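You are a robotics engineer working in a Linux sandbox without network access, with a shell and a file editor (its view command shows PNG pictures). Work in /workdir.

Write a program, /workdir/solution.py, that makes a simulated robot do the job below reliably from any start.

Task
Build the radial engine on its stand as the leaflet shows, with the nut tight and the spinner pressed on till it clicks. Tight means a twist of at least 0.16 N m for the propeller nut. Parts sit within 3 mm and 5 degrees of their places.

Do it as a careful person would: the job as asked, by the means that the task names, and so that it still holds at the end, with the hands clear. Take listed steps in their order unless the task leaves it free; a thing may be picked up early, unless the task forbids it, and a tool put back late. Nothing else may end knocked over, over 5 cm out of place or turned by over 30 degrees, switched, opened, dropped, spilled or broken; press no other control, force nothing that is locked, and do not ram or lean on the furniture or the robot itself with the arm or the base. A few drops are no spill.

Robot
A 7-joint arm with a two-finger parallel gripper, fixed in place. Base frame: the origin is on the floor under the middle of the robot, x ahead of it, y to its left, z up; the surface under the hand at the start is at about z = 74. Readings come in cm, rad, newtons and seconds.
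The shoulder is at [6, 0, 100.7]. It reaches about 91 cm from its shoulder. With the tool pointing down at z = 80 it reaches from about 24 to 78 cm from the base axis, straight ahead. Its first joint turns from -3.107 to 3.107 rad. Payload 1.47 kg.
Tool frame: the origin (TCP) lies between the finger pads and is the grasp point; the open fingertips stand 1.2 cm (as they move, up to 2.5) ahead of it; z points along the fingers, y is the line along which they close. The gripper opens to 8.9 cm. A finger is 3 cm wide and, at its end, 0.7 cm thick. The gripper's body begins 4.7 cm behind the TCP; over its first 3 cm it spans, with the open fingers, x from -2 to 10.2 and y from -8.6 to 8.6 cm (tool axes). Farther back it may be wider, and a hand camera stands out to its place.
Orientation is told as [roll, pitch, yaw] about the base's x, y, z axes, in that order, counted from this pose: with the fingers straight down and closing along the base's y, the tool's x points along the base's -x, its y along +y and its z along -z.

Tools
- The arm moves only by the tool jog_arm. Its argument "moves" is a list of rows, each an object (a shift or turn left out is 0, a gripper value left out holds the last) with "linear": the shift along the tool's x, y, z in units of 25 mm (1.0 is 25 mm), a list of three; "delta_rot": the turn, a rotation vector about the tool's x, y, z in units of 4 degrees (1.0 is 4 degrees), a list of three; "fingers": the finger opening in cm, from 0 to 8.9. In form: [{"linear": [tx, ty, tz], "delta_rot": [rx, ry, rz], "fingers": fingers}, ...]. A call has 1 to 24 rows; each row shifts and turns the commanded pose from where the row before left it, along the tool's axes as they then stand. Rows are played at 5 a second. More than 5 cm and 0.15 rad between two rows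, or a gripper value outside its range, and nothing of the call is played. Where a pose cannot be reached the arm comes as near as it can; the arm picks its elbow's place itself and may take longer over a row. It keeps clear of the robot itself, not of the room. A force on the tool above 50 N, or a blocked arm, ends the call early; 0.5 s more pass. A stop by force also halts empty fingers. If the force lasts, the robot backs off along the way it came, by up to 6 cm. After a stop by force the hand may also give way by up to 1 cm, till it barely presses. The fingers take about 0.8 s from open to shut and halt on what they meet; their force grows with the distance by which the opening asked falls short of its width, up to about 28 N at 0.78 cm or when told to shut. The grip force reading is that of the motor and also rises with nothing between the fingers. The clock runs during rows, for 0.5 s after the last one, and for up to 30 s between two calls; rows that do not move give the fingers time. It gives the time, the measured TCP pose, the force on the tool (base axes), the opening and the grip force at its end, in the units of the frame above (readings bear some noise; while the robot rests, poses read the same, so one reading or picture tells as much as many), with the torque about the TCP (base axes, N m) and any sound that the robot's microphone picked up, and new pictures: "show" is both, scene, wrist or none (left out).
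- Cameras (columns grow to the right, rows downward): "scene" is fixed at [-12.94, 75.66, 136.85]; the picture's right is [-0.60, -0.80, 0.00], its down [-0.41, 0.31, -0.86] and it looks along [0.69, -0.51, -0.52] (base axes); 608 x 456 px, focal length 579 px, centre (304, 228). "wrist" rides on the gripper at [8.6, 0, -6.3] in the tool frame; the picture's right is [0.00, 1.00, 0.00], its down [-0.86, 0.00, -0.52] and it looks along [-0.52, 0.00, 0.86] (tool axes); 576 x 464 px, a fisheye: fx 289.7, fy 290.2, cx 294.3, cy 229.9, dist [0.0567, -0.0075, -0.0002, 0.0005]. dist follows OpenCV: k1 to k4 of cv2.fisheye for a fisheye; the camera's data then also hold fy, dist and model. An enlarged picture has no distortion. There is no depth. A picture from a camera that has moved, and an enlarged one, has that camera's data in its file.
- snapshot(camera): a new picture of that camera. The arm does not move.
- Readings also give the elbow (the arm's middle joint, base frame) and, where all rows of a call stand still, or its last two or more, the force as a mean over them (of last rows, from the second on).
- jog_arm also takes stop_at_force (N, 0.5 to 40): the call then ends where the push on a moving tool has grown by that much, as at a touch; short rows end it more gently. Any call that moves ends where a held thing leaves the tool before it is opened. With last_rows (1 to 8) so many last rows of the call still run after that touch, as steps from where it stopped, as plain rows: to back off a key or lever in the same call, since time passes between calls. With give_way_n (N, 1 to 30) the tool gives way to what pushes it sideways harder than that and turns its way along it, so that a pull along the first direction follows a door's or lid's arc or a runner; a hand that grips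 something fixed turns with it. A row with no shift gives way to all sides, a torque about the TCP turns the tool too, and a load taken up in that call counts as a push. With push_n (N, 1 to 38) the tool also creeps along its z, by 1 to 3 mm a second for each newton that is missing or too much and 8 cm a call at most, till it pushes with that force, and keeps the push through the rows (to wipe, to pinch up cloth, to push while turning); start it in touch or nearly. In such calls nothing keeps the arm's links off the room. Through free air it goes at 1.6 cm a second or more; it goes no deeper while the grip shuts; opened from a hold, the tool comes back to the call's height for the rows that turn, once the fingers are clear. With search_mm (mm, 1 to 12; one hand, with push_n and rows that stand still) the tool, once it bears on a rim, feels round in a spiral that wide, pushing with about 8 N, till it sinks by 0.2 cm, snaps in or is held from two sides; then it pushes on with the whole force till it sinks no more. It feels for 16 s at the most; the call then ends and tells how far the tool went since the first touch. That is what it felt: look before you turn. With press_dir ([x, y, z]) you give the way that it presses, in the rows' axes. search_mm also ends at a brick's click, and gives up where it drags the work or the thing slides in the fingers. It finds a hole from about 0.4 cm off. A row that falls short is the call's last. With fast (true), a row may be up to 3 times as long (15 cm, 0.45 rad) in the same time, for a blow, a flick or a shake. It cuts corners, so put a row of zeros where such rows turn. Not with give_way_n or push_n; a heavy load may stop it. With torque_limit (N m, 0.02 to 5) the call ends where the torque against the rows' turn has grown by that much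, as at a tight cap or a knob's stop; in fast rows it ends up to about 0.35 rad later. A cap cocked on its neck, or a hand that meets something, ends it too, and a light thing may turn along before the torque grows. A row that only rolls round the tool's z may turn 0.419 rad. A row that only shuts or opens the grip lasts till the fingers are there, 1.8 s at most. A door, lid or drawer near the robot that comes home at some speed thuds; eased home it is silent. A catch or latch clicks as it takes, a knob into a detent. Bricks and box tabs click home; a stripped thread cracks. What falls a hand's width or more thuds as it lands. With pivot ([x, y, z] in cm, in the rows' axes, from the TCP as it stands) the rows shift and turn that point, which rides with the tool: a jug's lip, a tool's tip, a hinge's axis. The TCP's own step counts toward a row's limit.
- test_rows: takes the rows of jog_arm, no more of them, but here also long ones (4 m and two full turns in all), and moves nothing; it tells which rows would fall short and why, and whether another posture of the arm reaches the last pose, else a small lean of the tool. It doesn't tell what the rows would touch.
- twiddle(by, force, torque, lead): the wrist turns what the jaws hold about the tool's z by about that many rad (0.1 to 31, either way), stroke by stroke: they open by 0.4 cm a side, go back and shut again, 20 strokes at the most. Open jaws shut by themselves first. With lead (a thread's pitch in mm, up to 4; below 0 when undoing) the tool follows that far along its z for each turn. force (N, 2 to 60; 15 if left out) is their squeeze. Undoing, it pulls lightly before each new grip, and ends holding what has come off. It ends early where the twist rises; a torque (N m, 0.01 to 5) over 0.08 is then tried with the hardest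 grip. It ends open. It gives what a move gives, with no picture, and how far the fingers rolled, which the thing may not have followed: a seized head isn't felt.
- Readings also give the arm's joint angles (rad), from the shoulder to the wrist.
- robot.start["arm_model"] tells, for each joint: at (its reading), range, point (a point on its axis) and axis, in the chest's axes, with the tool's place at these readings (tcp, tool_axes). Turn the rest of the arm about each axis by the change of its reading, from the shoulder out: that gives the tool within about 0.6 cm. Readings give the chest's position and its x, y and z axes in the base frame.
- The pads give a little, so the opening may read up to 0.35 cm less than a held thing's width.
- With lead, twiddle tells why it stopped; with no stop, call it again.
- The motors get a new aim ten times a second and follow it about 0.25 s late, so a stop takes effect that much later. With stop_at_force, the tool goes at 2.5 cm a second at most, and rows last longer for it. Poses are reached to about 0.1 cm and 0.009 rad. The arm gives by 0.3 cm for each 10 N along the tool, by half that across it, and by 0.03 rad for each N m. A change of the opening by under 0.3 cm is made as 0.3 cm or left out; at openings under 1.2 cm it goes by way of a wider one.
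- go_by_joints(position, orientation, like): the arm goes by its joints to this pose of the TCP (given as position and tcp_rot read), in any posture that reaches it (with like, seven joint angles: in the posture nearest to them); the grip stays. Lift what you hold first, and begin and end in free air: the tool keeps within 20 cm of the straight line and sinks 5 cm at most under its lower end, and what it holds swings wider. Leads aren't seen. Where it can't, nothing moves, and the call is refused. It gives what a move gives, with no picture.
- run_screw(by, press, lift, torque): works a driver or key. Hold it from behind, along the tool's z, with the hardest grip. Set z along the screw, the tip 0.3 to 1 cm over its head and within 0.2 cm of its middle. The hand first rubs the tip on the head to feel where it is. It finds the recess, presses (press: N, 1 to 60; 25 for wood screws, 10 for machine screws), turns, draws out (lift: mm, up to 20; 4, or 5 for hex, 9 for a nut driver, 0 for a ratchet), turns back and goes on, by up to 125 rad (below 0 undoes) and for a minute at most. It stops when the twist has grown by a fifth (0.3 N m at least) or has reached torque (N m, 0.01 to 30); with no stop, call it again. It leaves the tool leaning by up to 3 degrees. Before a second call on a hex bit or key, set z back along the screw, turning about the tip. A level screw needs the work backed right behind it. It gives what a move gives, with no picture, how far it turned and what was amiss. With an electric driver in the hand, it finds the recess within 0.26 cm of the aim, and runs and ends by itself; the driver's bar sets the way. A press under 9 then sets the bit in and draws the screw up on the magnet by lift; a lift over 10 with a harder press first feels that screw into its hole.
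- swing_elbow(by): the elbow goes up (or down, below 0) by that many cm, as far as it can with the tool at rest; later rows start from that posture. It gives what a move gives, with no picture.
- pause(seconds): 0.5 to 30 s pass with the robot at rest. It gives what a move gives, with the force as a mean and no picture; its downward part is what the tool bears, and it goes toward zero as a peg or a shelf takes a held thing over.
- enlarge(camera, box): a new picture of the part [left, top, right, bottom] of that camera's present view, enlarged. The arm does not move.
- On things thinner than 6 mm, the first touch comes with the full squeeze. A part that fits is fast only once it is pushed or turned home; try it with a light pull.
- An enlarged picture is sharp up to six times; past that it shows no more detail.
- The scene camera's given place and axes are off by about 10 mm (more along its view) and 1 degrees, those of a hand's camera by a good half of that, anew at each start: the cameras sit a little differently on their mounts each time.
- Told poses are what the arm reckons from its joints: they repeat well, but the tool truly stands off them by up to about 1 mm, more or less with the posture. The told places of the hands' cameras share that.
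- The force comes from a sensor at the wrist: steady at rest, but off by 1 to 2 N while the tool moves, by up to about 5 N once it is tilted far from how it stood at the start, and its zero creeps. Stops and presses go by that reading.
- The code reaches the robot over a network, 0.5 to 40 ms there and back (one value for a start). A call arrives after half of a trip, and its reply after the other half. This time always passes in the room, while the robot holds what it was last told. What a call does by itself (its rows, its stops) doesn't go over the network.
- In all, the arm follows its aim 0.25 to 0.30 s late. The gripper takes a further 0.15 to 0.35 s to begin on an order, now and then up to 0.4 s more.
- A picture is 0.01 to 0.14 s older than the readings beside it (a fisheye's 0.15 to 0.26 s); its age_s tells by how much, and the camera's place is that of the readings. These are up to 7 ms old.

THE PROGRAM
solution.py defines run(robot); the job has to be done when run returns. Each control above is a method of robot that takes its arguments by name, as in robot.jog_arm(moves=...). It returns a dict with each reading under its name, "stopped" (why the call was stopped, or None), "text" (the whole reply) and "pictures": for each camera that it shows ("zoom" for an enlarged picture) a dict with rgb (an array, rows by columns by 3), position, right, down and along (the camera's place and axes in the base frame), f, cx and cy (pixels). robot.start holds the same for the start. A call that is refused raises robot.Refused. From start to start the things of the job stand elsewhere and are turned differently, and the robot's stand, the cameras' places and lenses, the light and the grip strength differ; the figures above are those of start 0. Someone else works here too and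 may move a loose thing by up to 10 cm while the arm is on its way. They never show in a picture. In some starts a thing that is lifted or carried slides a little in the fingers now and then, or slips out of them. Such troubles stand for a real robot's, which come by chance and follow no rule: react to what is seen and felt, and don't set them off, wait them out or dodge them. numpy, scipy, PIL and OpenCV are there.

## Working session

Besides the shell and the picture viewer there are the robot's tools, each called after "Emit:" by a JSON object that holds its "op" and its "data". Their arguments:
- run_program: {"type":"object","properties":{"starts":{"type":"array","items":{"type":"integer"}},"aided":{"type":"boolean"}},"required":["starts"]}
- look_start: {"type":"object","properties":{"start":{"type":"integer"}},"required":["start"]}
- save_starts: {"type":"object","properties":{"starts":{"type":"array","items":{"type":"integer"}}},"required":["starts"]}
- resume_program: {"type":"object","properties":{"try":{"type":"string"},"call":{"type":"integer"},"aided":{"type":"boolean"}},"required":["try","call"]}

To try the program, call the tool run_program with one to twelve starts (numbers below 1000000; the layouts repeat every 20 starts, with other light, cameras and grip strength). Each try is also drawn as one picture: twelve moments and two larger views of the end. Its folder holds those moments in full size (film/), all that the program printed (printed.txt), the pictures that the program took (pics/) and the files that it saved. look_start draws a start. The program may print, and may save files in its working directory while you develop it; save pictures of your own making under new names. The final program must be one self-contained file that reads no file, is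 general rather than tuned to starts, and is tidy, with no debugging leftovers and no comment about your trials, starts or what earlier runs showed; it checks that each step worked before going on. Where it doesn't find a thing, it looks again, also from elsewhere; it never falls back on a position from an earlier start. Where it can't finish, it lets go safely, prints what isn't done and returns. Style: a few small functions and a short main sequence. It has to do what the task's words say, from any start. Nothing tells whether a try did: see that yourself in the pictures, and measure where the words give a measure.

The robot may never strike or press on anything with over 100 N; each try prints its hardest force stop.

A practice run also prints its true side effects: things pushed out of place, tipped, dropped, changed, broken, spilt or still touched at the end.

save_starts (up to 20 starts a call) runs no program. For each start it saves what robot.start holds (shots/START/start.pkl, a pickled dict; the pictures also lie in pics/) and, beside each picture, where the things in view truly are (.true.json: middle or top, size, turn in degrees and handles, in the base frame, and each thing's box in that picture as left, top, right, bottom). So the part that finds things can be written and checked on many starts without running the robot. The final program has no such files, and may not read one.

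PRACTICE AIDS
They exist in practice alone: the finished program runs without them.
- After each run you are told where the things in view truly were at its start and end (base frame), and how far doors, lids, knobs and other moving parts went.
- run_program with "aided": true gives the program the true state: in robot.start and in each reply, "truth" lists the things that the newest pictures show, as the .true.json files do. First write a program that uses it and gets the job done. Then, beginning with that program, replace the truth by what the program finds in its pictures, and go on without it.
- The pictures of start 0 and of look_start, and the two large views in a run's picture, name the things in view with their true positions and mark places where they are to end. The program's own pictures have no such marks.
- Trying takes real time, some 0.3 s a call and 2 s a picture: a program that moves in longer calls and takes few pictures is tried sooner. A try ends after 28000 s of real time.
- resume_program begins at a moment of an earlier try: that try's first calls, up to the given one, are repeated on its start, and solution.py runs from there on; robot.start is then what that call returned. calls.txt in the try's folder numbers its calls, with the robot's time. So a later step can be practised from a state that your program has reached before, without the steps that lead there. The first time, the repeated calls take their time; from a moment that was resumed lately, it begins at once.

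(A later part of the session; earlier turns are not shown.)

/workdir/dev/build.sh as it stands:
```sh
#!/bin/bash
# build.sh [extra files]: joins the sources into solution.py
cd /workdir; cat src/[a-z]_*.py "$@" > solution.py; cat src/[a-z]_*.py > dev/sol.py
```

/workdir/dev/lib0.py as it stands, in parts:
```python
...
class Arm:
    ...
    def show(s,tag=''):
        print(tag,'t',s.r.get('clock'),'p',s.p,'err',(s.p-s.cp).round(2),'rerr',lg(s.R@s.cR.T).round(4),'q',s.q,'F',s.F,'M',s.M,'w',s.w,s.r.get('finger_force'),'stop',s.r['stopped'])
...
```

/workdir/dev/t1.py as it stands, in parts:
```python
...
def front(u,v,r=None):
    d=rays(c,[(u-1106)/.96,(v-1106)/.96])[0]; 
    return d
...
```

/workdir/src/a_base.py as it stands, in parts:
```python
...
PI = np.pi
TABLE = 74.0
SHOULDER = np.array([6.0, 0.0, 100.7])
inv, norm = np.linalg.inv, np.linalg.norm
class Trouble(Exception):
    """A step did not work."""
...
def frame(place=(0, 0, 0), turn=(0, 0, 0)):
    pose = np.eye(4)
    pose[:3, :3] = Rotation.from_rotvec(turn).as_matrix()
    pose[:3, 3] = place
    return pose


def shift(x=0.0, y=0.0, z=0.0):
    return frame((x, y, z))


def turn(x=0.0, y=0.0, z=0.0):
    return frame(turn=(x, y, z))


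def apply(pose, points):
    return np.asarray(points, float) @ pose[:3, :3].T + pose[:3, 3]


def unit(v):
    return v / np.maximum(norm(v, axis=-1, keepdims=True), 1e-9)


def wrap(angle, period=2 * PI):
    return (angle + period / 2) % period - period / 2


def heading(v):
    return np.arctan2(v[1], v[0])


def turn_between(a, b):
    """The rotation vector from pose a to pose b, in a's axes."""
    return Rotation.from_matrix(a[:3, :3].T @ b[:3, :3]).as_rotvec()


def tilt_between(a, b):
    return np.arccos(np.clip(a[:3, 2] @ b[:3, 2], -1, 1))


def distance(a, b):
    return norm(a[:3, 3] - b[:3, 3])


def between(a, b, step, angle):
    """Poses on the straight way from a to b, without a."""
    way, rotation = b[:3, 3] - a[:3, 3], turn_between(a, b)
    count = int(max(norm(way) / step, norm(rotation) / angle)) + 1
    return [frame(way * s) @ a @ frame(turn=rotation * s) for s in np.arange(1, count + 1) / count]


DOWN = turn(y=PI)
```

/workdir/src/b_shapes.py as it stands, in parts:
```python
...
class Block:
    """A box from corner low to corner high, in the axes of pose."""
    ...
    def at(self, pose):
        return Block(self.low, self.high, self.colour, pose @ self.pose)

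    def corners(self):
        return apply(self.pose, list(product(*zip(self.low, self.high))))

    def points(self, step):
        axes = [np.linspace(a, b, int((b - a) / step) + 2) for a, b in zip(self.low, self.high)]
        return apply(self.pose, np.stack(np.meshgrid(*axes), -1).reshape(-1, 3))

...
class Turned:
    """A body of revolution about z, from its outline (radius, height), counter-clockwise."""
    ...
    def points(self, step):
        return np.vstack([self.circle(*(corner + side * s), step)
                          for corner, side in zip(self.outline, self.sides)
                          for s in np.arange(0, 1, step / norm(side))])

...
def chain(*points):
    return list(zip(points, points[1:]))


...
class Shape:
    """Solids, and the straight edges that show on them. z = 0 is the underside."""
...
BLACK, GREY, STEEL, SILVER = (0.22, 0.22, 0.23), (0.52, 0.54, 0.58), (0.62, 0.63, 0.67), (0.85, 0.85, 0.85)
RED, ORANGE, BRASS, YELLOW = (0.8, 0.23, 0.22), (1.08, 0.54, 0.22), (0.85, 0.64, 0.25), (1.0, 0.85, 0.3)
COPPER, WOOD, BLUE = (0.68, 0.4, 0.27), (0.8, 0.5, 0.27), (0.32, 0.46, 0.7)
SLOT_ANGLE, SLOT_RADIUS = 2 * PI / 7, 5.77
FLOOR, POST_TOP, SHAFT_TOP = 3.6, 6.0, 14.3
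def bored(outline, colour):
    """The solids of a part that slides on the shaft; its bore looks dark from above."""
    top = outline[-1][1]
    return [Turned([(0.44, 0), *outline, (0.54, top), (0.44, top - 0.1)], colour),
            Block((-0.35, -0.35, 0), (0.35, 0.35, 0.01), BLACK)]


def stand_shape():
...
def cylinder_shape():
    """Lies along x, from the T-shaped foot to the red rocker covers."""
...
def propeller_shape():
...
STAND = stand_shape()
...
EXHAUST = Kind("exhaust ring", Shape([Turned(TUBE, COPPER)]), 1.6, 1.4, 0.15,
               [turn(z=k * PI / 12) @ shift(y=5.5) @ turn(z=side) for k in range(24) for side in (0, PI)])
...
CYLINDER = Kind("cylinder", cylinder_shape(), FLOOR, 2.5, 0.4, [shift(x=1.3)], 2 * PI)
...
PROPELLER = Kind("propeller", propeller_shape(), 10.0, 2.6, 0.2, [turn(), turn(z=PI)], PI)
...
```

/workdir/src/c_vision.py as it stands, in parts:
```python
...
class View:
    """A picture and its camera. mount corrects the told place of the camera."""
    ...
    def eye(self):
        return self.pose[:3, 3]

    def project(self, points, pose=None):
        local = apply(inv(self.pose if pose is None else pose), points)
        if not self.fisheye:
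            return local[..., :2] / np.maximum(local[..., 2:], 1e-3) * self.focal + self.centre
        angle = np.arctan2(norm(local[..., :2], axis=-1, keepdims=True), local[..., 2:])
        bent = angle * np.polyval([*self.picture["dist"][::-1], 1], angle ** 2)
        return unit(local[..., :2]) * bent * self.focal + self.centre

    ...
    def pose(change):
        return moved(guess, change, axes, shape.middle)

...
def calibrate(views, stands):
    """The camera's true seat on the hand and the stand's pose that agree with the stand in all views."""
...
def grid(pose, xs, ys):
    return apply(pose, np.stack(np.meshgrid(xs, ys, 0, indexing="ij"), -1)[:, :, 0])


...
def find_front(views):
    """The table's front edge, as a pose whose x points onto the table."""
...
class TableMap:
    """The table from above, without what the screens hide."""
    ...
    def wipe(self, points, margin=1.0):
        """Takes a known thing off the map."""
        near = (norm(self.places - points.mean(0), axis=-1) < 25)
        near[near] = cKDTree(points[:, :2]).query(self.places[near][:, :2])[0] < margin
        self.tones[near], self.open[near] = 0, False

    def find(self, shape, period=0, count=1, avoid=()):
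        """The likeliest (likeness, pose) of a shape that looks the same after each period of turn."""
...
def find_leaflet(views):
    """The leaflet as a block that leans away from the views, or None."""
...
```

```bash
cd /workdir; cat > src/d_arm.py <<'E'
# ---------------------------------------------------------------- the arm

UPRIGHT = turn(x=PI)
OPEN, PAD, PALM = 8.9, 1.55, 4.75


def fingertip(width):
    """How far the fingertips stand ahead of the TCP."""
    return np.sqrt(5.9 ** 2 - (width / 2 - 0.75) ** 2) - 3.38


def fingers(width):
    tip, y = fingertip(width), width / 2
    finger = [Block((-PAD, y, tip - 4.1), (PAD, y + 0.75, tip)), Block((-0.9, y, tip - 5.3), (0.9, y + 1.5, tip - 0.8)),
              Block((-1.3, y, tip - 7), (1.3, y + 3.3, tip - 4.8)),
              Block((-1.3, 4, tip - 10), (1.3, 5.5 + 0.8 * y, tip - 6.2))]
    return finger + [block.at(turn(z=PI)) for block in finger]


BODY = [Block((-2.9, -5.3, -8), (2.9, 5.3, -PALM)), Block((-3.8, -5.3, -18), (3.8, 5.3, -8)),
        Block((-5.8, -1.9, -12.5), (0, 1.9, -8.4)), Block((7.3, -2.2, -11), (11.5, 2.2, -5.8)),
        Block((0, -1.5, -16), (10, 1.5, -9)), Block((-7, -7, -33), (7, 7, -18))]


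def posture(pose):
    """Bearing and radius from the shoulder, height, spin of the wrist, and the tool's lean about its x and y."""
    upright = frame(turn=unit(np.cross(pose[:3, 2], UPRIGHT[:3, 2])) * tilt_between(pose, UPRIGHT)) @ pose
    way = pose[:3, 3] - SHOULDER
    return np.r_[heading(way), norm(way[:2]), pose[2, 3], wrap(heading(way) - heading(upright[:, 0])),
                 turn_between(upright, pose)[:2]]


def posed(bearing, radius, z, spin, roll=0.0, pitch=0.0):
    return shift(*SHOULDER[:2], z) @ turn(z=bearing) @ shift(radius) @ UPRIGHT @ turn(roll, pitch) \
        if not spin else shift(*SHOULDER[:2], z) @ turn(z=bearing) @ shift(radius) @ turn(z=-spin) @ UPRIGHT @ turn(roll, pitch)


def in_reach(pose):
    flange = apply(pose, (0, 0, -24.7)) - SHOULDER
    stretch = norm(flange - 7.6 * unit(flange - (flange @ pose[:3, 2]) * pose[:3, 2]))
    _, radius, _, spin, *_ = posture(pose)
    return stretch < (63.0 if abs(spin) < 2.6 else 58.0) and radius > 22


class Arm:
    """Keeps the pose last asked for (aim) and the pose last read (pose)."""

    def __init__(self, robot):
        self.robot, self.mount = robot, np.eye(4)
        self.note(robot.start)
        self.aim, self.lens = self.pose, View(robot.start["pictures"]["wrist"])
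        self.camera = inv(self.pose) @ self.lens.told

    def note(self, reply):
        self.reply, self.width = reply, reply["grip_width"]
        self.pose = frame(reply["position"], Rotation.from_euler("xyz", reply["tcp_rot"]).as_rotvec()) @ turn(y=PI)
        return reply

    def jog(self, path, still=0, origin=None, **options):
        """Moves through the poses; returns why it stopped early, if it did."""
        rows = [{"linear": (apply(inv(a), b[:3, 3]) / 2.5).tolist(),
                 "delta_rot": (np.degrees(turn_between(a, b)) / 4).tolist()}
                for a, b in chain(self.aim if origin is None else origin, *path, *path[-1:] * still)]
        for first in range(0, len(rows), 24):
            if self.note(self.robot.jog_arm(moves=rows[first:first + 24], **options))["stopped"]:
                self.aim = self.pose
                return self.reply["stopped"]
        self.aim = path[-1]
        return None

    def move(self, *poses, step=3.0, still=0):
        """Goes straight from pose to pose through free air."""
        stopped = self.jog([pose for a, b in chain(self.aim, *poses) for pose in between(a, b, step, 0.14)], still)
        if stopped or distance(self.pose, self.aim) > 1 or norm(turn_between(self.pose, self.aim)) > 0.06:
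            self.aim = self.pose
            raise Trouble(stopped or "the arm fell short")

    def feel(self, pose, force=5.0, step=0.3):
        """Goes gently towards pose; tells whether it got there without a touch."""
        return not self.jog(between(self.aim, pose, step, 0.02), stop_at_force=force)

    def settle(self):
        """Takes out what is left between the aim and the reading."""
        for _ in range(4):
            if distance(self.pose, self.aim) < 0.04 and norm(turn_between(self.pose, self.aim)) < 0.004:
                break
            self.jog([self.aim], still=2, origin=self.pose)

    def grip(self, width):
        self.note(self.robot.jog_arm(moves=[{"fingers": float(np.clip(width, 0, OPEN))}]))

    def square_up(self):
        """Brings the elbow back over the line from the shoulder to the hand."""
        bearing, _, _, spin, *_ = posture(self.aim)
        joints = self.reply["joint angles"]
        if abs(joints[0] - bearing) > 0.3 and abs(spin) < 2.3:
            angles = Rotation.from_matrix((self.aim @ turn(y=PI))[:3, :3]).as_euler("xyz")
            self.note(self.robot.go_by_joints(position=self.aim[:3, 3].tolist(), orientation=angles.tolist(),
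                                              like=[bearing, joints[1], 0, joints[3], 0, joints[5], spin]))

    def look(self, centre=None, radius=None):
        """A picture from the wrist at rest: all of its view, or enlarged round centre."""
        self.note(self.robot.pause(seconds=1.0))
        if centre is None:
            return View(self.robot.snapshot(camera="wrist")["pictures"]["wrist"], self.mount)
        ball = centre + radius * np.r_[np.eye(3), -np.eye(3)] @ (self.pose @ self.camera)[:3, :3].T
        pixels = np.clip(self.lens.project(ball, self.pose @ self.camera @ self.mount), 0, self.lens.rgb.shape[1::-1])
        box = np.r_[pixels.min(0), pixels.max(0)].tolist()
        return View(self.robot.enlarge(camera="wrist", box=box)["pictures"]["zoom"], self.mount)

    def looking_at(self, point, span, yaw, pitch=0.0):
        """The tool pose that has point in the middle of the picture, span from the camera."""
        return frame(point) @ turn(z=yaw) @ UPRIGHT @ turn(y=pitch) @ frame(-apply(self.camera, (0, 0, span)))


E
python - <<'E'
s=open('/workdir/src/d_arm.py').read()
a=s.index('    return shift(*SHOULDER[:2], z) @ turn(z=bearing)'); b=s.index('def in_reach')
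s=s[:a]+'''    place = shift(*SHOULDER[:2], z) @ turn(z=bearing) @ shift(radius)
    return place @ turn(z=-spin) @ UPRIGHT @ turn(roll, pitch)


'''+s[b:]
open('/workdir/src/d_arm.py','w').write(s)
s=open('/workdir/src/a_base.py').read()
s=s.replace("DOWN = turn(y=PI)\n\n\n","")
open('/workdir/src/a_base.py','w').write(s)
E
cat > src/e_plan.py <<'E'
# ---------------------------------------------------------------- planning

@dataclass(eq=False)
class Part:
    kind: Kind
    pose: np.ndarray

    def cloud(self):
        return apply(self.pose, self.kind.shape.cloud)


class Bench:
    """What is known of the table and of the things on it."""

    def __init__(self, bearing):
        self.bearing, self.front, self.leaflet, self.stand = bearing, None, None, None
        self.loose, self.built, self.mistakes = [], [], []

    def obstacles(self, without=None):
        clouds = [part.cloud() for part in self.loose + self.built if part is not without]
        if self.leaflet is not None:
            clouds.append(self.leaflet.points(1.5))
        if self.stand is not None:
            clouds.append(apply(self.stand, STAND.cloud))
        return np.vstack(clouds + [np.zeros((1, 3))])

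    def seats(self, kind):
        """The poses in which a part of this kind may end."""
        seat = self.stand @ shift(z=kind.seat)
        if kind is CYLINDER:
            slots = [seat @ turn(z=k * SLOT_ANGLE) @ shift(SLOT_RADIUS) for k in range(7)]
            return [slot for slot in slots if all(distance(slot, part.pose) > 2 for part in self.built
                                                  if part.kind is CYLINDER)]
        if kind is PROPELLER:
            along_front = heading(self.front[:, 1]) - heading(seat[:, 0])
            return [seat @ turn(z=along_front), seat @ turn(z=along_front + PI)]
        return [seat @ turn(z=k * SLOT_ANGLE / (1 if kind is EXHAUST else 3)) for k in range(7 if kind is EXHAUST else 21)]


def gap(pose, blocks, points):
    """The least distance of the blocks, which ride on pose, from the points."""
    local = apply(inv(pose), points[norm(points - apply(pose, (0, 0, -10)), axis=1) < 28])
    return min(block.gap(local) for block in blocks) if len(local) else np.inf


def is_free(pose, blocks, points, margin):
    lowest = min(apply(pose, block.corners())[:, 2].min() for block in blocks)
    return lowest > TABLE + margin / 8 - 0.1 and gap(pose, blocks, points) > margin


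def route(arm, goal, points, load=()):
    """Poses from the arm's aim to goal, round the shoulder and as low as the things in the way allow."""
    start, end = posture(arm.aim), posture(goal)
    start[3] = arm.reply["joint angles"][6] + wrap(start[3] - arm.reply["joint angles"][6])
    if abs(start[3] + wrap(end[3] - start[3])) < PI + 0.1:
        end[3] = start[3] + wrap(end[3] - start[3])
    count = int(np.abs((end - start) / [0.035, 2, np.inf, 0.12, 0.1, 0.1]).max()) + 2
    shares = np.linspace(0, 1, count)
    steps, blocks = start + shares[:, None] * (end - start), BODY + fingers(arm.width) + list(load)
    steps[:, 1] -= np.sin(PI * shares) * max(0, min(start[1], end[1]) - 60) * min(1, count / 15)
    steps[1:-1, 2] = min(start[2], end[2]) if load else steps[1:-1, 2]
    for step in steps[1:-1]:
        while not is_free(posed(*step), blocks, points, 1.5):
            step[2] += 1
    heights = (steps[:, 2] - 2.5 * np.abs(np.arange(count) - np.arange(count)[:, None])).max(1)
    steps[:, 2] = np.minimum(heights, np.maximum(np.maximum.accumulate(heights), 0))
    return [posed(*step) for step in steps] + [goal]


def travel(arm, bench, goal, load=(), without=None):
    arm.move(*route(arm, goal, bench.obstacles(without), load), step=4.5)


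def hold(grip, tips, width, pitch=0.0):
    """The tool's pose at a grip, with the fingers' lowest edge at the height tips."""
    behind = min(PAD * np.cos(pitch), 0.25 / max(np.tan(abs(pitch)), 1e-6)) * np.copysign(1, pitch)
    corner = np.copysign(PAD, pitch)
    return grip @ shift(-behind, 0, tips) @ UPRIGHT @ turn(y=pitch) @ shift(corner, 0, -fingertip(width))


@dataclass
class Grasp:
    """tool is the tool's pose in the axes of the part; opening that of the fingers before they shut."""
    tool: np.ndarray
    width: float
    opening: float


def can_take(pose, grasp, points, margin=0.35):
    blocks, tool = BODY + fingers(grasp.opening), pose @ grasp.tool
    poses = [tool @ shift(z=-back) for back in (0, 2, 4.5, 8)]
    return in_reach(tool) and in_reach(shift(z=4) @ tool) and all(is_free(p, blocks, points, margin) for p in poses)
E
```

```text
(no output)
```

```bash
cd /workdir; python - <<'E'
s=open('src/b_shapes.py').read()
a=s.index('@dataclass(eq=False)\nclass Kind'); 
s=s[:a]+'''@dataclass(eq=False)
class Kind:
    """A kind of part. seat is its height on the stand; it is gripped across width, with the fingertips
    at the height tips, at one of grips; to fetch it, spare grips (pose, width) will do too."""
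    name: str
    shape: Shape
    seat: float
    width: float
    tips: float
    grips: list = field(default_factory=lambda: ALL_ROUND)
    period: float = 0.0
    spare: list = ()


STAND = stand_shape()
LEAFLET, LEAFLET_LEAN = Block((-0.3, -21, 0), (0, 21, 29.7)), 0.51
TUBE = [(5.5 + 0.7 * np.cos(a), 0.7 + 0.7 * np.sin(a)) for a in np.arange(24) * PI / 12]
ALL_ROUND = [turn(z=k * PI / 12) for k in range(24)]

EXHAUST = Kind("exhaust ring", Shape([Turned(TUBE, COPPER)]), 1.6, 1.6, 0.15,
               [yaw @ shift(y=5.42) @ turn(z=side) for yaw in ALL_ROUND for side in (0, PI)])
GEAR = Kind("cam gear", Shape(bored([(1.65, 0), (1.65, 1.15), (0.85, 1.15), (0.85, 3.4)], BRASS)), FLOOR, 1.7, 2.4)
CYLINDER = Kind("cylinder", cylinder_shape(), FLOOR, 2.5, 0.3, [shift(x=1.3)], 2 * PI,
                [(shift(x=1.5) @ turn(z=PI), 2.5), (turn(z=PI / 2), 6.4), (turn(z=-PI / 2), 6.4)])
NOSE = Kind("nose case", Shape(bored([(3.6, 0), (3.6, 0.45), (2, 0.8), (2, 2.1), (1.25, 3)], BLUE)),
            POST_TOP, 4.0, 1.2)
IGNITION = Kind("ignition ring", Shape([Turned([(2.05, 0), (2.8, 0), (2.8, 1), (2.2, 1), (2.05, 0.85)], ORANGE)]),
                6.8, 5.6, 0.25)
DRIVE = Kind("drive washer", Shape(bored([(1.34, 0), (1.34, 1)], SILVER)), 9.0, 2.7, 0.2)
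PROPELLER = Kind("propeller", propeller_shape(), 10.0, 2.6, 0.2, [turn(), turn(z=PI)], PI,
                 [(yaw, 2.6) for k, yaw in enumerate(ALL_ROUND) if k % 12 in (1, 2, 3, 9, 10, 11)])
PRESSURE = Kind("pressure washer", Shape(bored([(1.1, 0), (1.1, 0.8)], BLACK)), 11.3, 2.2, 0.2)
NUT = Kind("propeller nut", Shape(bored([(1.34, 0), (1.34, 1.1)], YELLOW)), 12.1, 2.7, 0.25)
SPINNER = Kind("spinner", Shape([Turned([(0, 0), (1.4, 0), (1.4, 1), (1.17, 1.77), (0.72, 2.47), (0.2, 2.9),
                                         (0, 2.9)], RED)]), 13.2, 2.8, 0.25)
ORDER = [EXHAUST, GEAR] + [CYLINDER] * 7 + [NOSE, IGNITION, DRIVE, PROPELLER, PRESSURE, NUT, SPINNER]
PLAINEST_FIRST = [EXHAUST, PROPELLER, NOSE, IGNITION, CYLINDER, SPINNER, PRESSURE, GEAR, NUT, DRIVE]


'''
open('src/b_shapes.py','w').write(s)
s=open('src/e_plan.py').read()
a=s.index('    def seats(self'); b=s.index('def gap(')
s=s[:a]+'''    def seats(self, kind, grasp):
        """The poses in which a part that is held so may end."""
        seat = self.stand @ shift(z=kind.seat)
        sides = [seat @ turn(z=k * SLOT_ANGLE) for k in range(7)]
        if kind is EXHAUST:
            return [side @ shift(0.2) @ turn(z=-heading(grasp.tool[:, 3])) for side in sides]
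        if kind is CYLINDER:
            slots = [side @ shift(SLOT_RADIUS) for side in sides]
            return [slot for slot in slots if all(distance(slot, part.pose) > 2 for part in self.built)]
        if kind is PROPELLER:
            return [seat @ turn(z=heading(self.front[:, 1]) - heading(seat[:, 0]) + half) for half in (0, PI)]
        return [seat @ yaw for yaw in ALL_ROUND]


'''+s[b:]
a=s.index('def hold(grip')
s=s[:a]+'''@dataclass
class Grasp:
    """The tool's pose in the axes of a part, and the width between the fingers there."""
    tool: np.ndarray
    width: float
    room: float = 0.8

    @property
    def opening(self):
        return min(OPEN, self.width + 2 * self.room)


def mounting_grasps(kind):
    """From straight above; at the exhaust ring the hand leans outward, to keep clear of the crankcase."""
    if kind is not EXHAUST:
        return [pitched(grip, kind.tips, kind.width, 0.0) for grip in kind.grips]
    return [Grasp(grip @ shift(z=0.7) @ turn(x=-0.2 * unit(grip[:2, 3]) @ grip[:2, 1]) @ UPRIGHT
                  @ shift(z=0.25 - fingertip(kind.width)), kind.width, 0.5) for grip in kind.grips]


def pitched(grip, tips, width, pitch):
    """A grasp with the hand pitched about its closing line and the fingers' lowest edge at the height tips."""
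    behind = np.copysign(min(PAD * np.cos(pitch), 0.25 / max(np.tan(abs(pitch)), 1e-6)), pitch)
    corner = shift(np.copysign(PAD, pitch), 0, -fingertip(width))
    return Grasp(grip @ shift(-behind, 0, tips) @ UPRIGHT @ turn(y=pitch) @ corner, width)


def can_take(pose, grasp, points, margin=0.4):
    blocks, tool = BODY + fingers(grasp.opening), pose @ grasp.tool
    return (in_reach(tool) and in_reach(shift(z=4) @ tool)
            and all(is_free(tool @ shift(z=-back), blocks, points, margin) for back in (0, 2, 4.5, 8)))


def effort(arm, tool):
    """Favours poses near the wrist's present spin and far from its stops."""
    spin = posture(tool)[3]
    return abs(spin - posture(arm.aim)[3]) + 2 * max(0, abs(spin) - 1.5)


def plan_mount(arm, part, points):
    """The easiest grasp in which the part can go straight on to the stand, or None."""
    grasps = sorted(mounting_grasps(part.kind), key=lambda grasp: effort(arm, part.pose @ grasp.tool))
    return next((grasp for margin in (1.2, 0.4) for grasp in grasps if can_take(part.pose, grasp, points, margin)), None)


def plan_fetch(arm, part, points):
    """The least pitched grasp that gets at the part, or None."""
    kind = part.kind
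    grips = [(grip, kind.width) for grip in kind.grips] + list(kind.spare)
    own = np.vstack([points, part.cloud()])
    for pitch in (0.0, 0.2, -0.2, 0.4, -0.4, 0.55, 0.7, 0.85, 1.0):
        for grip, width in sorted(grips, key=lambda grip: effort(arm, part.pose @ grip[0] @ UPRIGHT)):
            for room in (0.8, 3.0):
                grasp = pitched(grip, kind.tips, width, pitch)
                grasp.room = room
                if can_take(part.pose, grasp, own):
                    return grasp
    return None


def plan_set_down(arm, bench, part, grasp):
    """A free place near the part where it can be put down in this grasp and then taken to be mounted."""
    points = bench.obstacles(part)
    places = grid(bench.front, np.arange(7, 40, 2.5), np.arange(-50, 50, 2.5)).reshape(-1, 3)
    places = places[np.abs(norm(places[:, :2] - SHOULDER[:2], axis=1) - 50) < 13]
    places = places[cKDTree(points[:, :2]).query(places[:, :2])[0] > 4.5]
    places = places[np.argsort(norm(places - part.pose[:3, 3], axis=1))]
    for place, spin in product(places, (0, 0.8, -0.8, 1.6, -1.6)):
        swing = heading(place - SHOULDER) - heading(part.pose[:3, 3] - SHOULDER) + spin
        pose = frame(place) @ turn(z=heading(part.pose[:, 0]) + swing)
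        if (gap(pose, [part.kind.shape.box], points) > 2.5 and apply(inv(bench.front) @ pose, part.kind.shape.cloud)[:, 0].min() > 3
                and can_take(pose, grasp, points, 1.0)
                and any(can_take(pose, other, points, 1.2) for other in mounting_grasps(part.kind))):
            return pose
    raise Trouble(f"no free place for the {part.kind.name}")


def plan_seat(arm, bench, kind, grasp):
    """Where the held part is to end, and how far over that the hand has to let it go to clear the shaft."""
    points, blocks = bench.obstacles(), BODY + fingers(grasp.width + 0.5)
    seats = sorted(bench.seats(kind, grasp), key=lambda seat: effort(arm, seat @ grasp.tool))
    for drop, seat in product(np.arange(0, 2, 0.15), seats):
        tool = shift(z=drop) @ seat @ grasp.tool
        if in_reach(tool) and gap(tool, blocks[:len(BODY)], points) > 0.25:
            return seat, drop
    raise Trouble(f"the hand cannot get at the place of the {kind.name}")


'''
open('src/e_plan.py','w').write(s)
E
cat > src/f_job.py <<'E'
# ---------------------------------------------------------------- looking

def sweep(arm, bench):
    """Pictures along an arc over the table, from above the leaflet's height."""
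    bearing, radius, _, _, *_ = posture(arm.aim)
    spin = np.copysign(PI / 2, arm.reply["joint angles"][6])
    travel(arm, bench, posed(bearing, min(radius, 50), TABLE + 31, spin))
    arm.square_up()
    views = []
    for offset in np.arange(-2.5, 3) * (0.36 if bearing < bench.bearing else -0.36):
        travel(arm, bench, posed(bench.bearing + offset, 54, TABLE + 39, spin, 0, 0.25) @ frame(-arm.camera[:3, 3]))
        views.append(arm.look())
    return views


def find_parts(bench, views):
    table = TableMap(views, bench.front, [bench.leaflet])
    foot = bench.leaflet.points(0.5)
    table.wipe(foot[foot[:, 2] < TABLE + 3], 1.2)
    table.wipe(apply(bench.stand, STAND.cloud), 1.5)
    for part in bench.built:
        table.wipe(part.cloud(), 1.5)
    bench.loose = []
    for kind in PLAINEST_FIRST:
        count = ORDER[len(bench.built):].count(kind)
        avoid = [part.pose[:3, 3] for part in bench.mistakes if part.kind is kind]
        if count:
            bench.loose += [Part(kind, pose) for _, pose in table.find(kind.shape, kind.period, count, avoid)]


def measure_stand(arm, bench):
    """Finds the stand exactly, and with it how the camera truly sits on the hand."""
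    centre, views, stands = apply(bench.stand, (0, 0, 5)), [], []
    guesses = [bench.stand @ turn(z=yaw) for yaw in np.arange(0, SLOT_ANGLE, 0.09)]
    side = np.sign(posture(arm.aim)[3])
    for spin, pitch in ((2.3, -0.3), (1.4, 0.35), (0, 0.2), (-1.4, -0.05), (-2.3, 0.35)):
        pose = arm.looking_at(centre, 24, heading(centre - SHOULDER) - side * spin, pitch)
        if in_reach(pose) and is_free(pose, BODY + fingers(OPEN), bench.obstacles(), 1.0):
            travel(arm, bench, pose)
            view = arm.look(centre, 9)
            stand, quality = best_fit(view, STAND, guesses, 2.5, (1, 1, 1, 0.02, 0.02, 0.1))
            if quality > 0.35:
                views, stands, guesses = views + [view], stands + [stand], [stand]
    if len(views) < 3:
        raise Trouble("the stand was not seen well")
    arm.mount, bench.stand, error = calibrate(views, stands)
    if error > 4:
        raise Trouble("the views of the stand disagree")


def get_to_know(arm, bench):
    views = sweep(arm, bench)
    bench.front, bench.leaflet = find_front(views), find_leaflet(views)
    if bench.front is None or bench.leaflet is None:
        raise Trouble("the table or the leaflet was not found")
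    stands = TableMap(views, bench.front, [bench.leaflet]).find(STAND)
    if not stands:
        raise Trouble("the stand was not found")
    bench.stand = stands[0][1]
    measure_stand(arm, bench)
    views = [View(view.picture, arm.mount) for view in views]
    bench.front, bench.leaflet = find_front(views), find_leaflet(views)
    find_parts(bench, views)


def screens(arm):
    return [block.at(arm.pose) for block in fingers(arm.width)]


def look_at(arm, shape, pose, margin):
    return arm.look(apply(pose, shape.middle), min(shape.box.high[0], 7) + margin)


def measure_loose(arm, bench, part):
    """Puts the pose of a part that lies on the table right."""
    shape, period = part.kind.shape, part.kind.period
    view = look_at(arm, shape, part.pose, 2.5)
    level = shift(z=bench.stand[2, 3] - part.pose[2, 3]) @ part.pose
    yaws = np.linspace(-1.8, 1.8, 13) / shape.box.high[0] if period else [0]
    pose, quality = best_fit(view, shape, [level @ turn(z=yaw) for yaw in yaws], 2.0,
                             (0.5, 0.5, 0.02, 0, 0, 0.2 * bool(period)), screens=screens(arm))
    if quality < 0.3:
        bench.mistakes.append(part)
        raise Trouble(f"no {part.kind.name} where it was expected")
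    part.pose = pose


def measure_held(arm, kind, grasp):
    """The grasp as it truly is."""
    guess = arm.pose @ inv(grasp.tool)
    view = look_at(arm, kind.shape, guess, 1.0)
    pose, quality = best_fit(view, kind.shape, [guess], 0.8, (0.3, 0.1, 0.05, 0.01, 0.03, 0.03 * bool(kind.period)),
                             arm.pose[:3, :3], screens(arm))
    if quality < 0.25:
        raise Trouble(f"the {kind.name} is not in the hand as it should be")
    return Grasp(inv(pose) @ arm.pose, grasp.width)


def check_seated(arm, bench, kind, seat):
    view = look_at(arm, kind.shape, seat, 1.5)
    pose, quality = best_fit(view, kind.shape, [seat], 0.8, (0.2, 0.2, 0.2, 0.03, 0.03, 0.03 * bool(kind.period)),
                             screens=screens(arm))
    return pose, quality


# ---------------------------------------------------------------- handling

def approach(arm, bench, part):
    """Comes over the part and measures it; returns a grasp, and whether it serves for mounting."""
    for attempt in range(4):
        points = bench.obstacles(part)
        grasp = plan_mount(arm, part, points)
        direct, grasp = grasp is not None, grasp or plan_fetch(arm, part, points)
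        if grasp is None:
            break
        hover = part.pose @ grasp.tool @ shift(z=-8)
        if attempt and distance(hover, arm.aim) < 2.5 and norm(turn_between(hover, arm.aim)) < 0.3:
            arm.move(hover)
            return grasp, direct
        travel(arm, bench, hover)
        arm.grip(OPEN)
        measure_loose(arm, bench, part)
    raise Trouble(f"the hand cannot get at the {part.kind.name}")


def take(arm, part, grasp):
    tool = part.pose @ grasp.tool
    arm.grip(grasp.opening)
    arm.move(tool @ shift(z=-4), step=2)
    arm.settle()
    if not arm.feel(tool, 6, 0.45):
        raise Trouble(f"the fingers met something on the way to the {part.kind.name}")
    arm.settle()
    arm.grip(0)
    if abs(arm.width - grasp.width + 0.15) > 0.4:
        raise Trouble(f"the {part.kind.name} was missed")
    arm.move(shift(z=1) @ tool, shift(z=3.5) @ tool, step=1)


def load(kind, grasp):
    return [kind.shape.box.at(inv(grasp.tool))]


def let_go(arm, room=0.5):
    arm.grip(arm.width + 2 * room)


def fetch(arm, bench, part, grasp):
    """Moves a part to where the hand gets at it from above."""
    place = plan_set_down(arm, bench, part, grasp)
    take(arm, part, grasp)
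    tool = place @ grasp.tool
    travel(arm, bench, shift(z=3) @ tool, load(part.kind, grasp), part)
    arm.feel(shift(z=-0.1) @ tool, 4)
    arm.grip(grasp.opening)
    part.pose = place
    arm.move(tool @ shift(z=-8))


def insert(arm, bench, kind, grasp):
    """Lowers the held part into its place; returns that place."""
    seat, drop = plan_seat(arm, bench, kind, grasp)
    rim = (POST_TOP if kind is CYLINDER else SHAFT_TOP) - kind.seat
    lean = 2 * (seat @ grasp.tool)[:3, 2] * [-1, -1, 0]

    def over(height):
        return frame(lean * min(1, height / 2)) @ shift(z=height) @ seat @ grasp.tool

    travel(arm, bench, over(rim + 1.2), load(kind, grasp))
    arm.settle()
    grasp = measure_held(arm, kind, grasp)
    for height in (rim + 0.7, rim + 0.3):
        arm.move(over(height), still=1)
        arm.settle()
    if not arm.feel(over(max(rim - 1.0, drop)), 3, 0.15):
        raise Trouble(f"the {kind.name} does not go in")
    if rim - 1 > drop + 2:
        arm.feel(over(drop + 2), 5, 0.5)
    arm.feel(over(drop), 4, 0.25)
    return seat, grasp


def install(arm, bench, kind):
    parts = [part for part in bench.loose if part.kind is kind]
    if not parts:
        raise Trouble(f"no {kind.name} in sight")
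    part = min(parts, key=lambda part: distance(part.pose, bench.stand))
    grasp, direct = approach(arm, bench, part)
    if not direct:
        fetch(arm, bench, part, grasp)
        grasp, direct = approach(arm, bench, part)
    take(arm, part, grasp)
    bench.loose.remove(part)
    seat, grasp = insert(arm, bench, kind, grasp)
    let_go(arm, 0.25)
    arm.move(arm.aim @ shift(z=-3), step=1)
    arm.move(shift(z=max(3, TABLE + SHAFT_TOP + 4 - arm.aim[2, 3] if kind is not CYLINDER else 5)) @ arm.aim)
    arm.grip(OPEN)
    pose, quality = check_seated(arm, bench, kind, seat)
    bench.built.append(Part(kind, seat))


def run(robot):
    arm = Arm(robot)
    scene = View(robot.start["pictures"]["scene"])
    sight = scene.pose[:3, 2]
    bench = Bench(heading(scene.eye + sight * (TABLE - scene.eye[2]) / sight[2] - SHOULDER))
    get_to_know(arm, bench)
    for kind in ORDER[:-2]:
        install(arm, bench, kind)
        arm.square_up()
E
cat > dev/debug.py <<'E'


# ---- debug hooks
import pickle, time as _time
np.set_printoptions(suppress=True, linewidth=220, precision=2)
_S = dict(n=0, arm=None, truth=None, bench=None)
_NAMES = {'cylinder': 'engine cylinder', 'propeller': 'two-blade propeller'}
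_log = open('log.txt', 'w')
def _p(*a):
    arm = _S['arm']
    print(f"[{_S['n']} t{arm.reply['clock'] if arm and hasattr(arm, 'reply') else 0:.0f}]", *a, file=_log, flush=True)
class _Robot:
    def __init__(s, robot): s.r = robot; s.start = robot.start; s.Refused = robot.Refused; _S['truth'] = robot.start.get('truth')
    def __getattr__(s, name):
        f = getattr(s.r, name)
        def g(**k):
            r = f(**k); _S['n'] += 1
            if r.get('pictures'): _S['truth'] = r.get('truth'); _S['pic'] = _S['n']
            if r.get('stopped'): _p('  STOP', name, r['stopped'], r.get('position'), 'F', r.get('force'))
            extra = [l for l in r['text'].split('\n') if l.split(':')[0] not in ('clock', 'position', 'tcp_rot', 'force', 'moment', 'grip_width', 'finger_force', 'joint angles', 'elbow', 'chest position', 'chest axes')]
            if extra and not r.get('pictures') and name != 'pause' and not all(e.startswith('mean') for e in extra): _p('  TEXT', name, ' | '.join(extra)[:400])
            return r
        return g
_init = Arm.__init__
def _i(self, robot): _S['arm'] = self; _init(self, _Robot(robot))
Arm.__init__ = _i
def _truth(shape, pose):
    kind = [k for k in ORDER if k.shape is shape]
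    if not kind or not _S['truth']: return ''
    c = apply(pose, shape.middle)
    T = [t for t in _S['truth'] if t['name'] == _NAMES.get(kind[0].name, kind[0].name)]
    if not T: return 'no truth'
    t = min(T, key=lambda t: norm(c - t['centre']))
    return f"err {c - t['centre']} yaw {np.degrees(wrap(heading(pose[:, 0]) - np.radians(t['yaw']), kind[0].period)) if kind[0].period else 0:.1f} truetilt {t.get('tilt')}"
_best = best_fit
def best_fit(view, shape, guesses, radius, spread, axes=np.eye(3), screens=()):
    pose, q = _best(view, shape, guesses, radius, spread, axes, screens)
    g = guesses[len(guesses) // 2]
    name = ([k.name for k in ORDER if k.shape is shape] + ['stand'])[0]
    _p(f"  fit {name} q={q:.2f} d={axes.T @ (apply(pose, shape.middle) - apply(g, shape.middle))} r(deg)={np.degrees(axes.T @ g[:3, :3] @ turn_between(g, pose))}", _truth(shape, pose))
    pickle.dump(dict(pic=_S['pic'], mount=_S['arm'].mount, name=name, guesses=guesses, radius=radius, spread=spread, axes=axes, tool=_S['arm'].pose, width=_S['arm'].width, pose=pose, q=q, truth=_S['truth']), open('fits.pkl', 'ab'))
    return pose, q
def _trace(name, show=lambda r, *a: ''):
    f = globals().get(name)
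    if f is None: return
    def g(*a, **k):
        t = _time.process_time()
        try: r = f(*a, **k)
        except Trouble as e:
            _p(name, 'TROUBLE', e); raise
        _p(name, f'({_time.process_time() - t:.1f}s)', show(r, *a)); return r
    globals()[name] = g
def _st():
    a = _S['arm']; return f"post {posture(a.pose)} w {a.width} q {np.array(a.reply['joint angles'])} F {a.reply['force']}"
_trace('calibrate', lambda r, *a: f"mount {r[0][:3, 3]} {turn_between(np.eye(4), r[0]) * 1000} stand {r[1][:3, 3]} {np.degrees(heading(r[1][:, 0])):.2f} err {r[2]:.2f}")
def _fp(r, bench, *a):
    _S['bench'] = bench; pickle.dump(dict(front=bench.front, stand=bench.stand, mount=_S['arm'].mount, leaflet=(bench.leaflet.low, bench.leaflet.high, bench.leaflet.pose), loose=[(p.kind.name, p.pose) for p in bench.loose]), open('bench.pkl', 'ab'))
    return ' '.join(f"{p.kind.name[:11]}{p.pose[:2, 3].round(1)}" for p in bench.loose)
_trace('find_parts', _fp)
_trace('take', lambda r, *a: a[1].kind.name + ' ' + _st())
_trace('fetch', lambda r, *a: _st())
_trace('plan_seat', lambda r, *a: f'drop {r[1]:.2f}')
_trace('insert', lambda r, *a: _st())
_trace('install', lambda r, *a: '=====' + a[2].name)
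E
bash dev/build.sh dev/debug.py; cd dev; python -c "import sol"
```

```text
(no output)
```

Emit:
{"op": "run_program", "data": {"starts": [0], "aided": true}}

```text
start 0: the program crashed; ended at 140 s after 85 calls; force stops 0; side effects: none; picture: runs/009_start0/film.png
truly, at the start (base frame, cm): exhaust ring middle [55.4, 3.5, 74.7], turned -147.0 degrees; cam gear middle [39.0, -16.2, 75.7], turned -39.0 degrees; nose case middle [40.3, -3.1, 75.5], turned 31.0 degrees; ignition ring middle [65.3, -12.5, 74.5], turned -83.0 degrees; drive washer middle [57.9, -17.6, 74.5], turned 101.0 degrees; two-blade propeller middle [54.7, 44.9, 74.6], turned -74.0 degrees; pressure washer middle [53.4, -19.2, 74.4], turned -92.0 degrees; engine cylinder middle [40.9, 7.2, 75.2], turned 14.0 degrees; engine cylinder middle [64.9, 22.6, 75.2], turned -51.0 degrees; engine cylinder middle [42.8, 31.7, 75.2], turned -49.0 degrees; engine cylinder middle [39.2, 44.2, 75.2], turned -80.0 degrees; engine cylinder middle [64.0, 31.5, 75.2], turned -120.0 degrees; engine cylinder middle [54.8, 62.3, 75.2], turned 178.0 degrees; engine cylinder middle [62.8, 46.5, 75.2], turned 94.0 degrees; propeller nut middle [46.6, -14.4, 74.5], turned -58.0 degrees; spinner middle [40.5, 21.8, 75.4], turned -78.0 degrees
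truly, at the end (base frame, cm): exhaust ring middle [52.0, 19.8, 76.3], turned -121.0 degrees; cam gear middle [39.0, -16.2, 75.7], turned -39.0 degrees; nose case middle [40.3, -3.1, 75.5], turned 31.0 degrees; ignition ring middle [65.3, -12.5, 74.5], turned -83.0 degrees; drive washer middle [57.9, -17.6, 74.5], turned 101.0 degrees; two-blade propeller middle [54.7, 44.9, 74.6], turned -74.0 degrees; pressure washer middle [53.4, -19.2, 74.4], turned -92.0 degrees; engine cylinder middle [40.9, 7.2, 75.2], turned 14.0 degrees; engine cylinder middle [64.9, 22.6, 75.2], turned -51.0 degrees; engine cylinder middle [42.8, 31.7, 75.2], turned -49.0 degrees; engine cylinder middle [39.2, 44.2, 75.2], turned -80.0 degrees; engine cylinder middle [64.0, 31.5, 75.2], turned -120.0 degrees; engine cylinder middle [54.8, 62.3, 75.2], turned 178.0 degrees; engine cylinder middle [62.8, 46.5, 75.2], turned 94.0 degrees; propeller nut middle [46.6, -14.4, 74.5], turned -58.0 degrees; spinner middle [40.5, 21.8, 75.4], turned -78.0 degrees
Traceback (most recent call last):
  File "solution.py", line 1090, in run
    install(arm, bench, kind)
    ~~~~~~~^^^^^^^^^^^^^^^^^^
  File "solution.py", line 1139, in g
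    try: r = f(*a, **k)
             ~^^^^^^^^^
  File "solution.py", line 1068, in install
    grasp, direct = approach(arm, bench, part)
                    ~~~~~~~~^^^^^^^^^^^^^^^^^^
  File "solution.py", line 1002, in approach
    measure_loose(arm, bench, part)
    ~~~~~~~~~~~~~^^^^^^^^^^^^^^^^^^
  File "solution.py", line 964, in measure_loose
    raise Trouble(f"no {part.kind.name} where it was expected")
<run_path>.Trouble: no cam gear where it was expected
```

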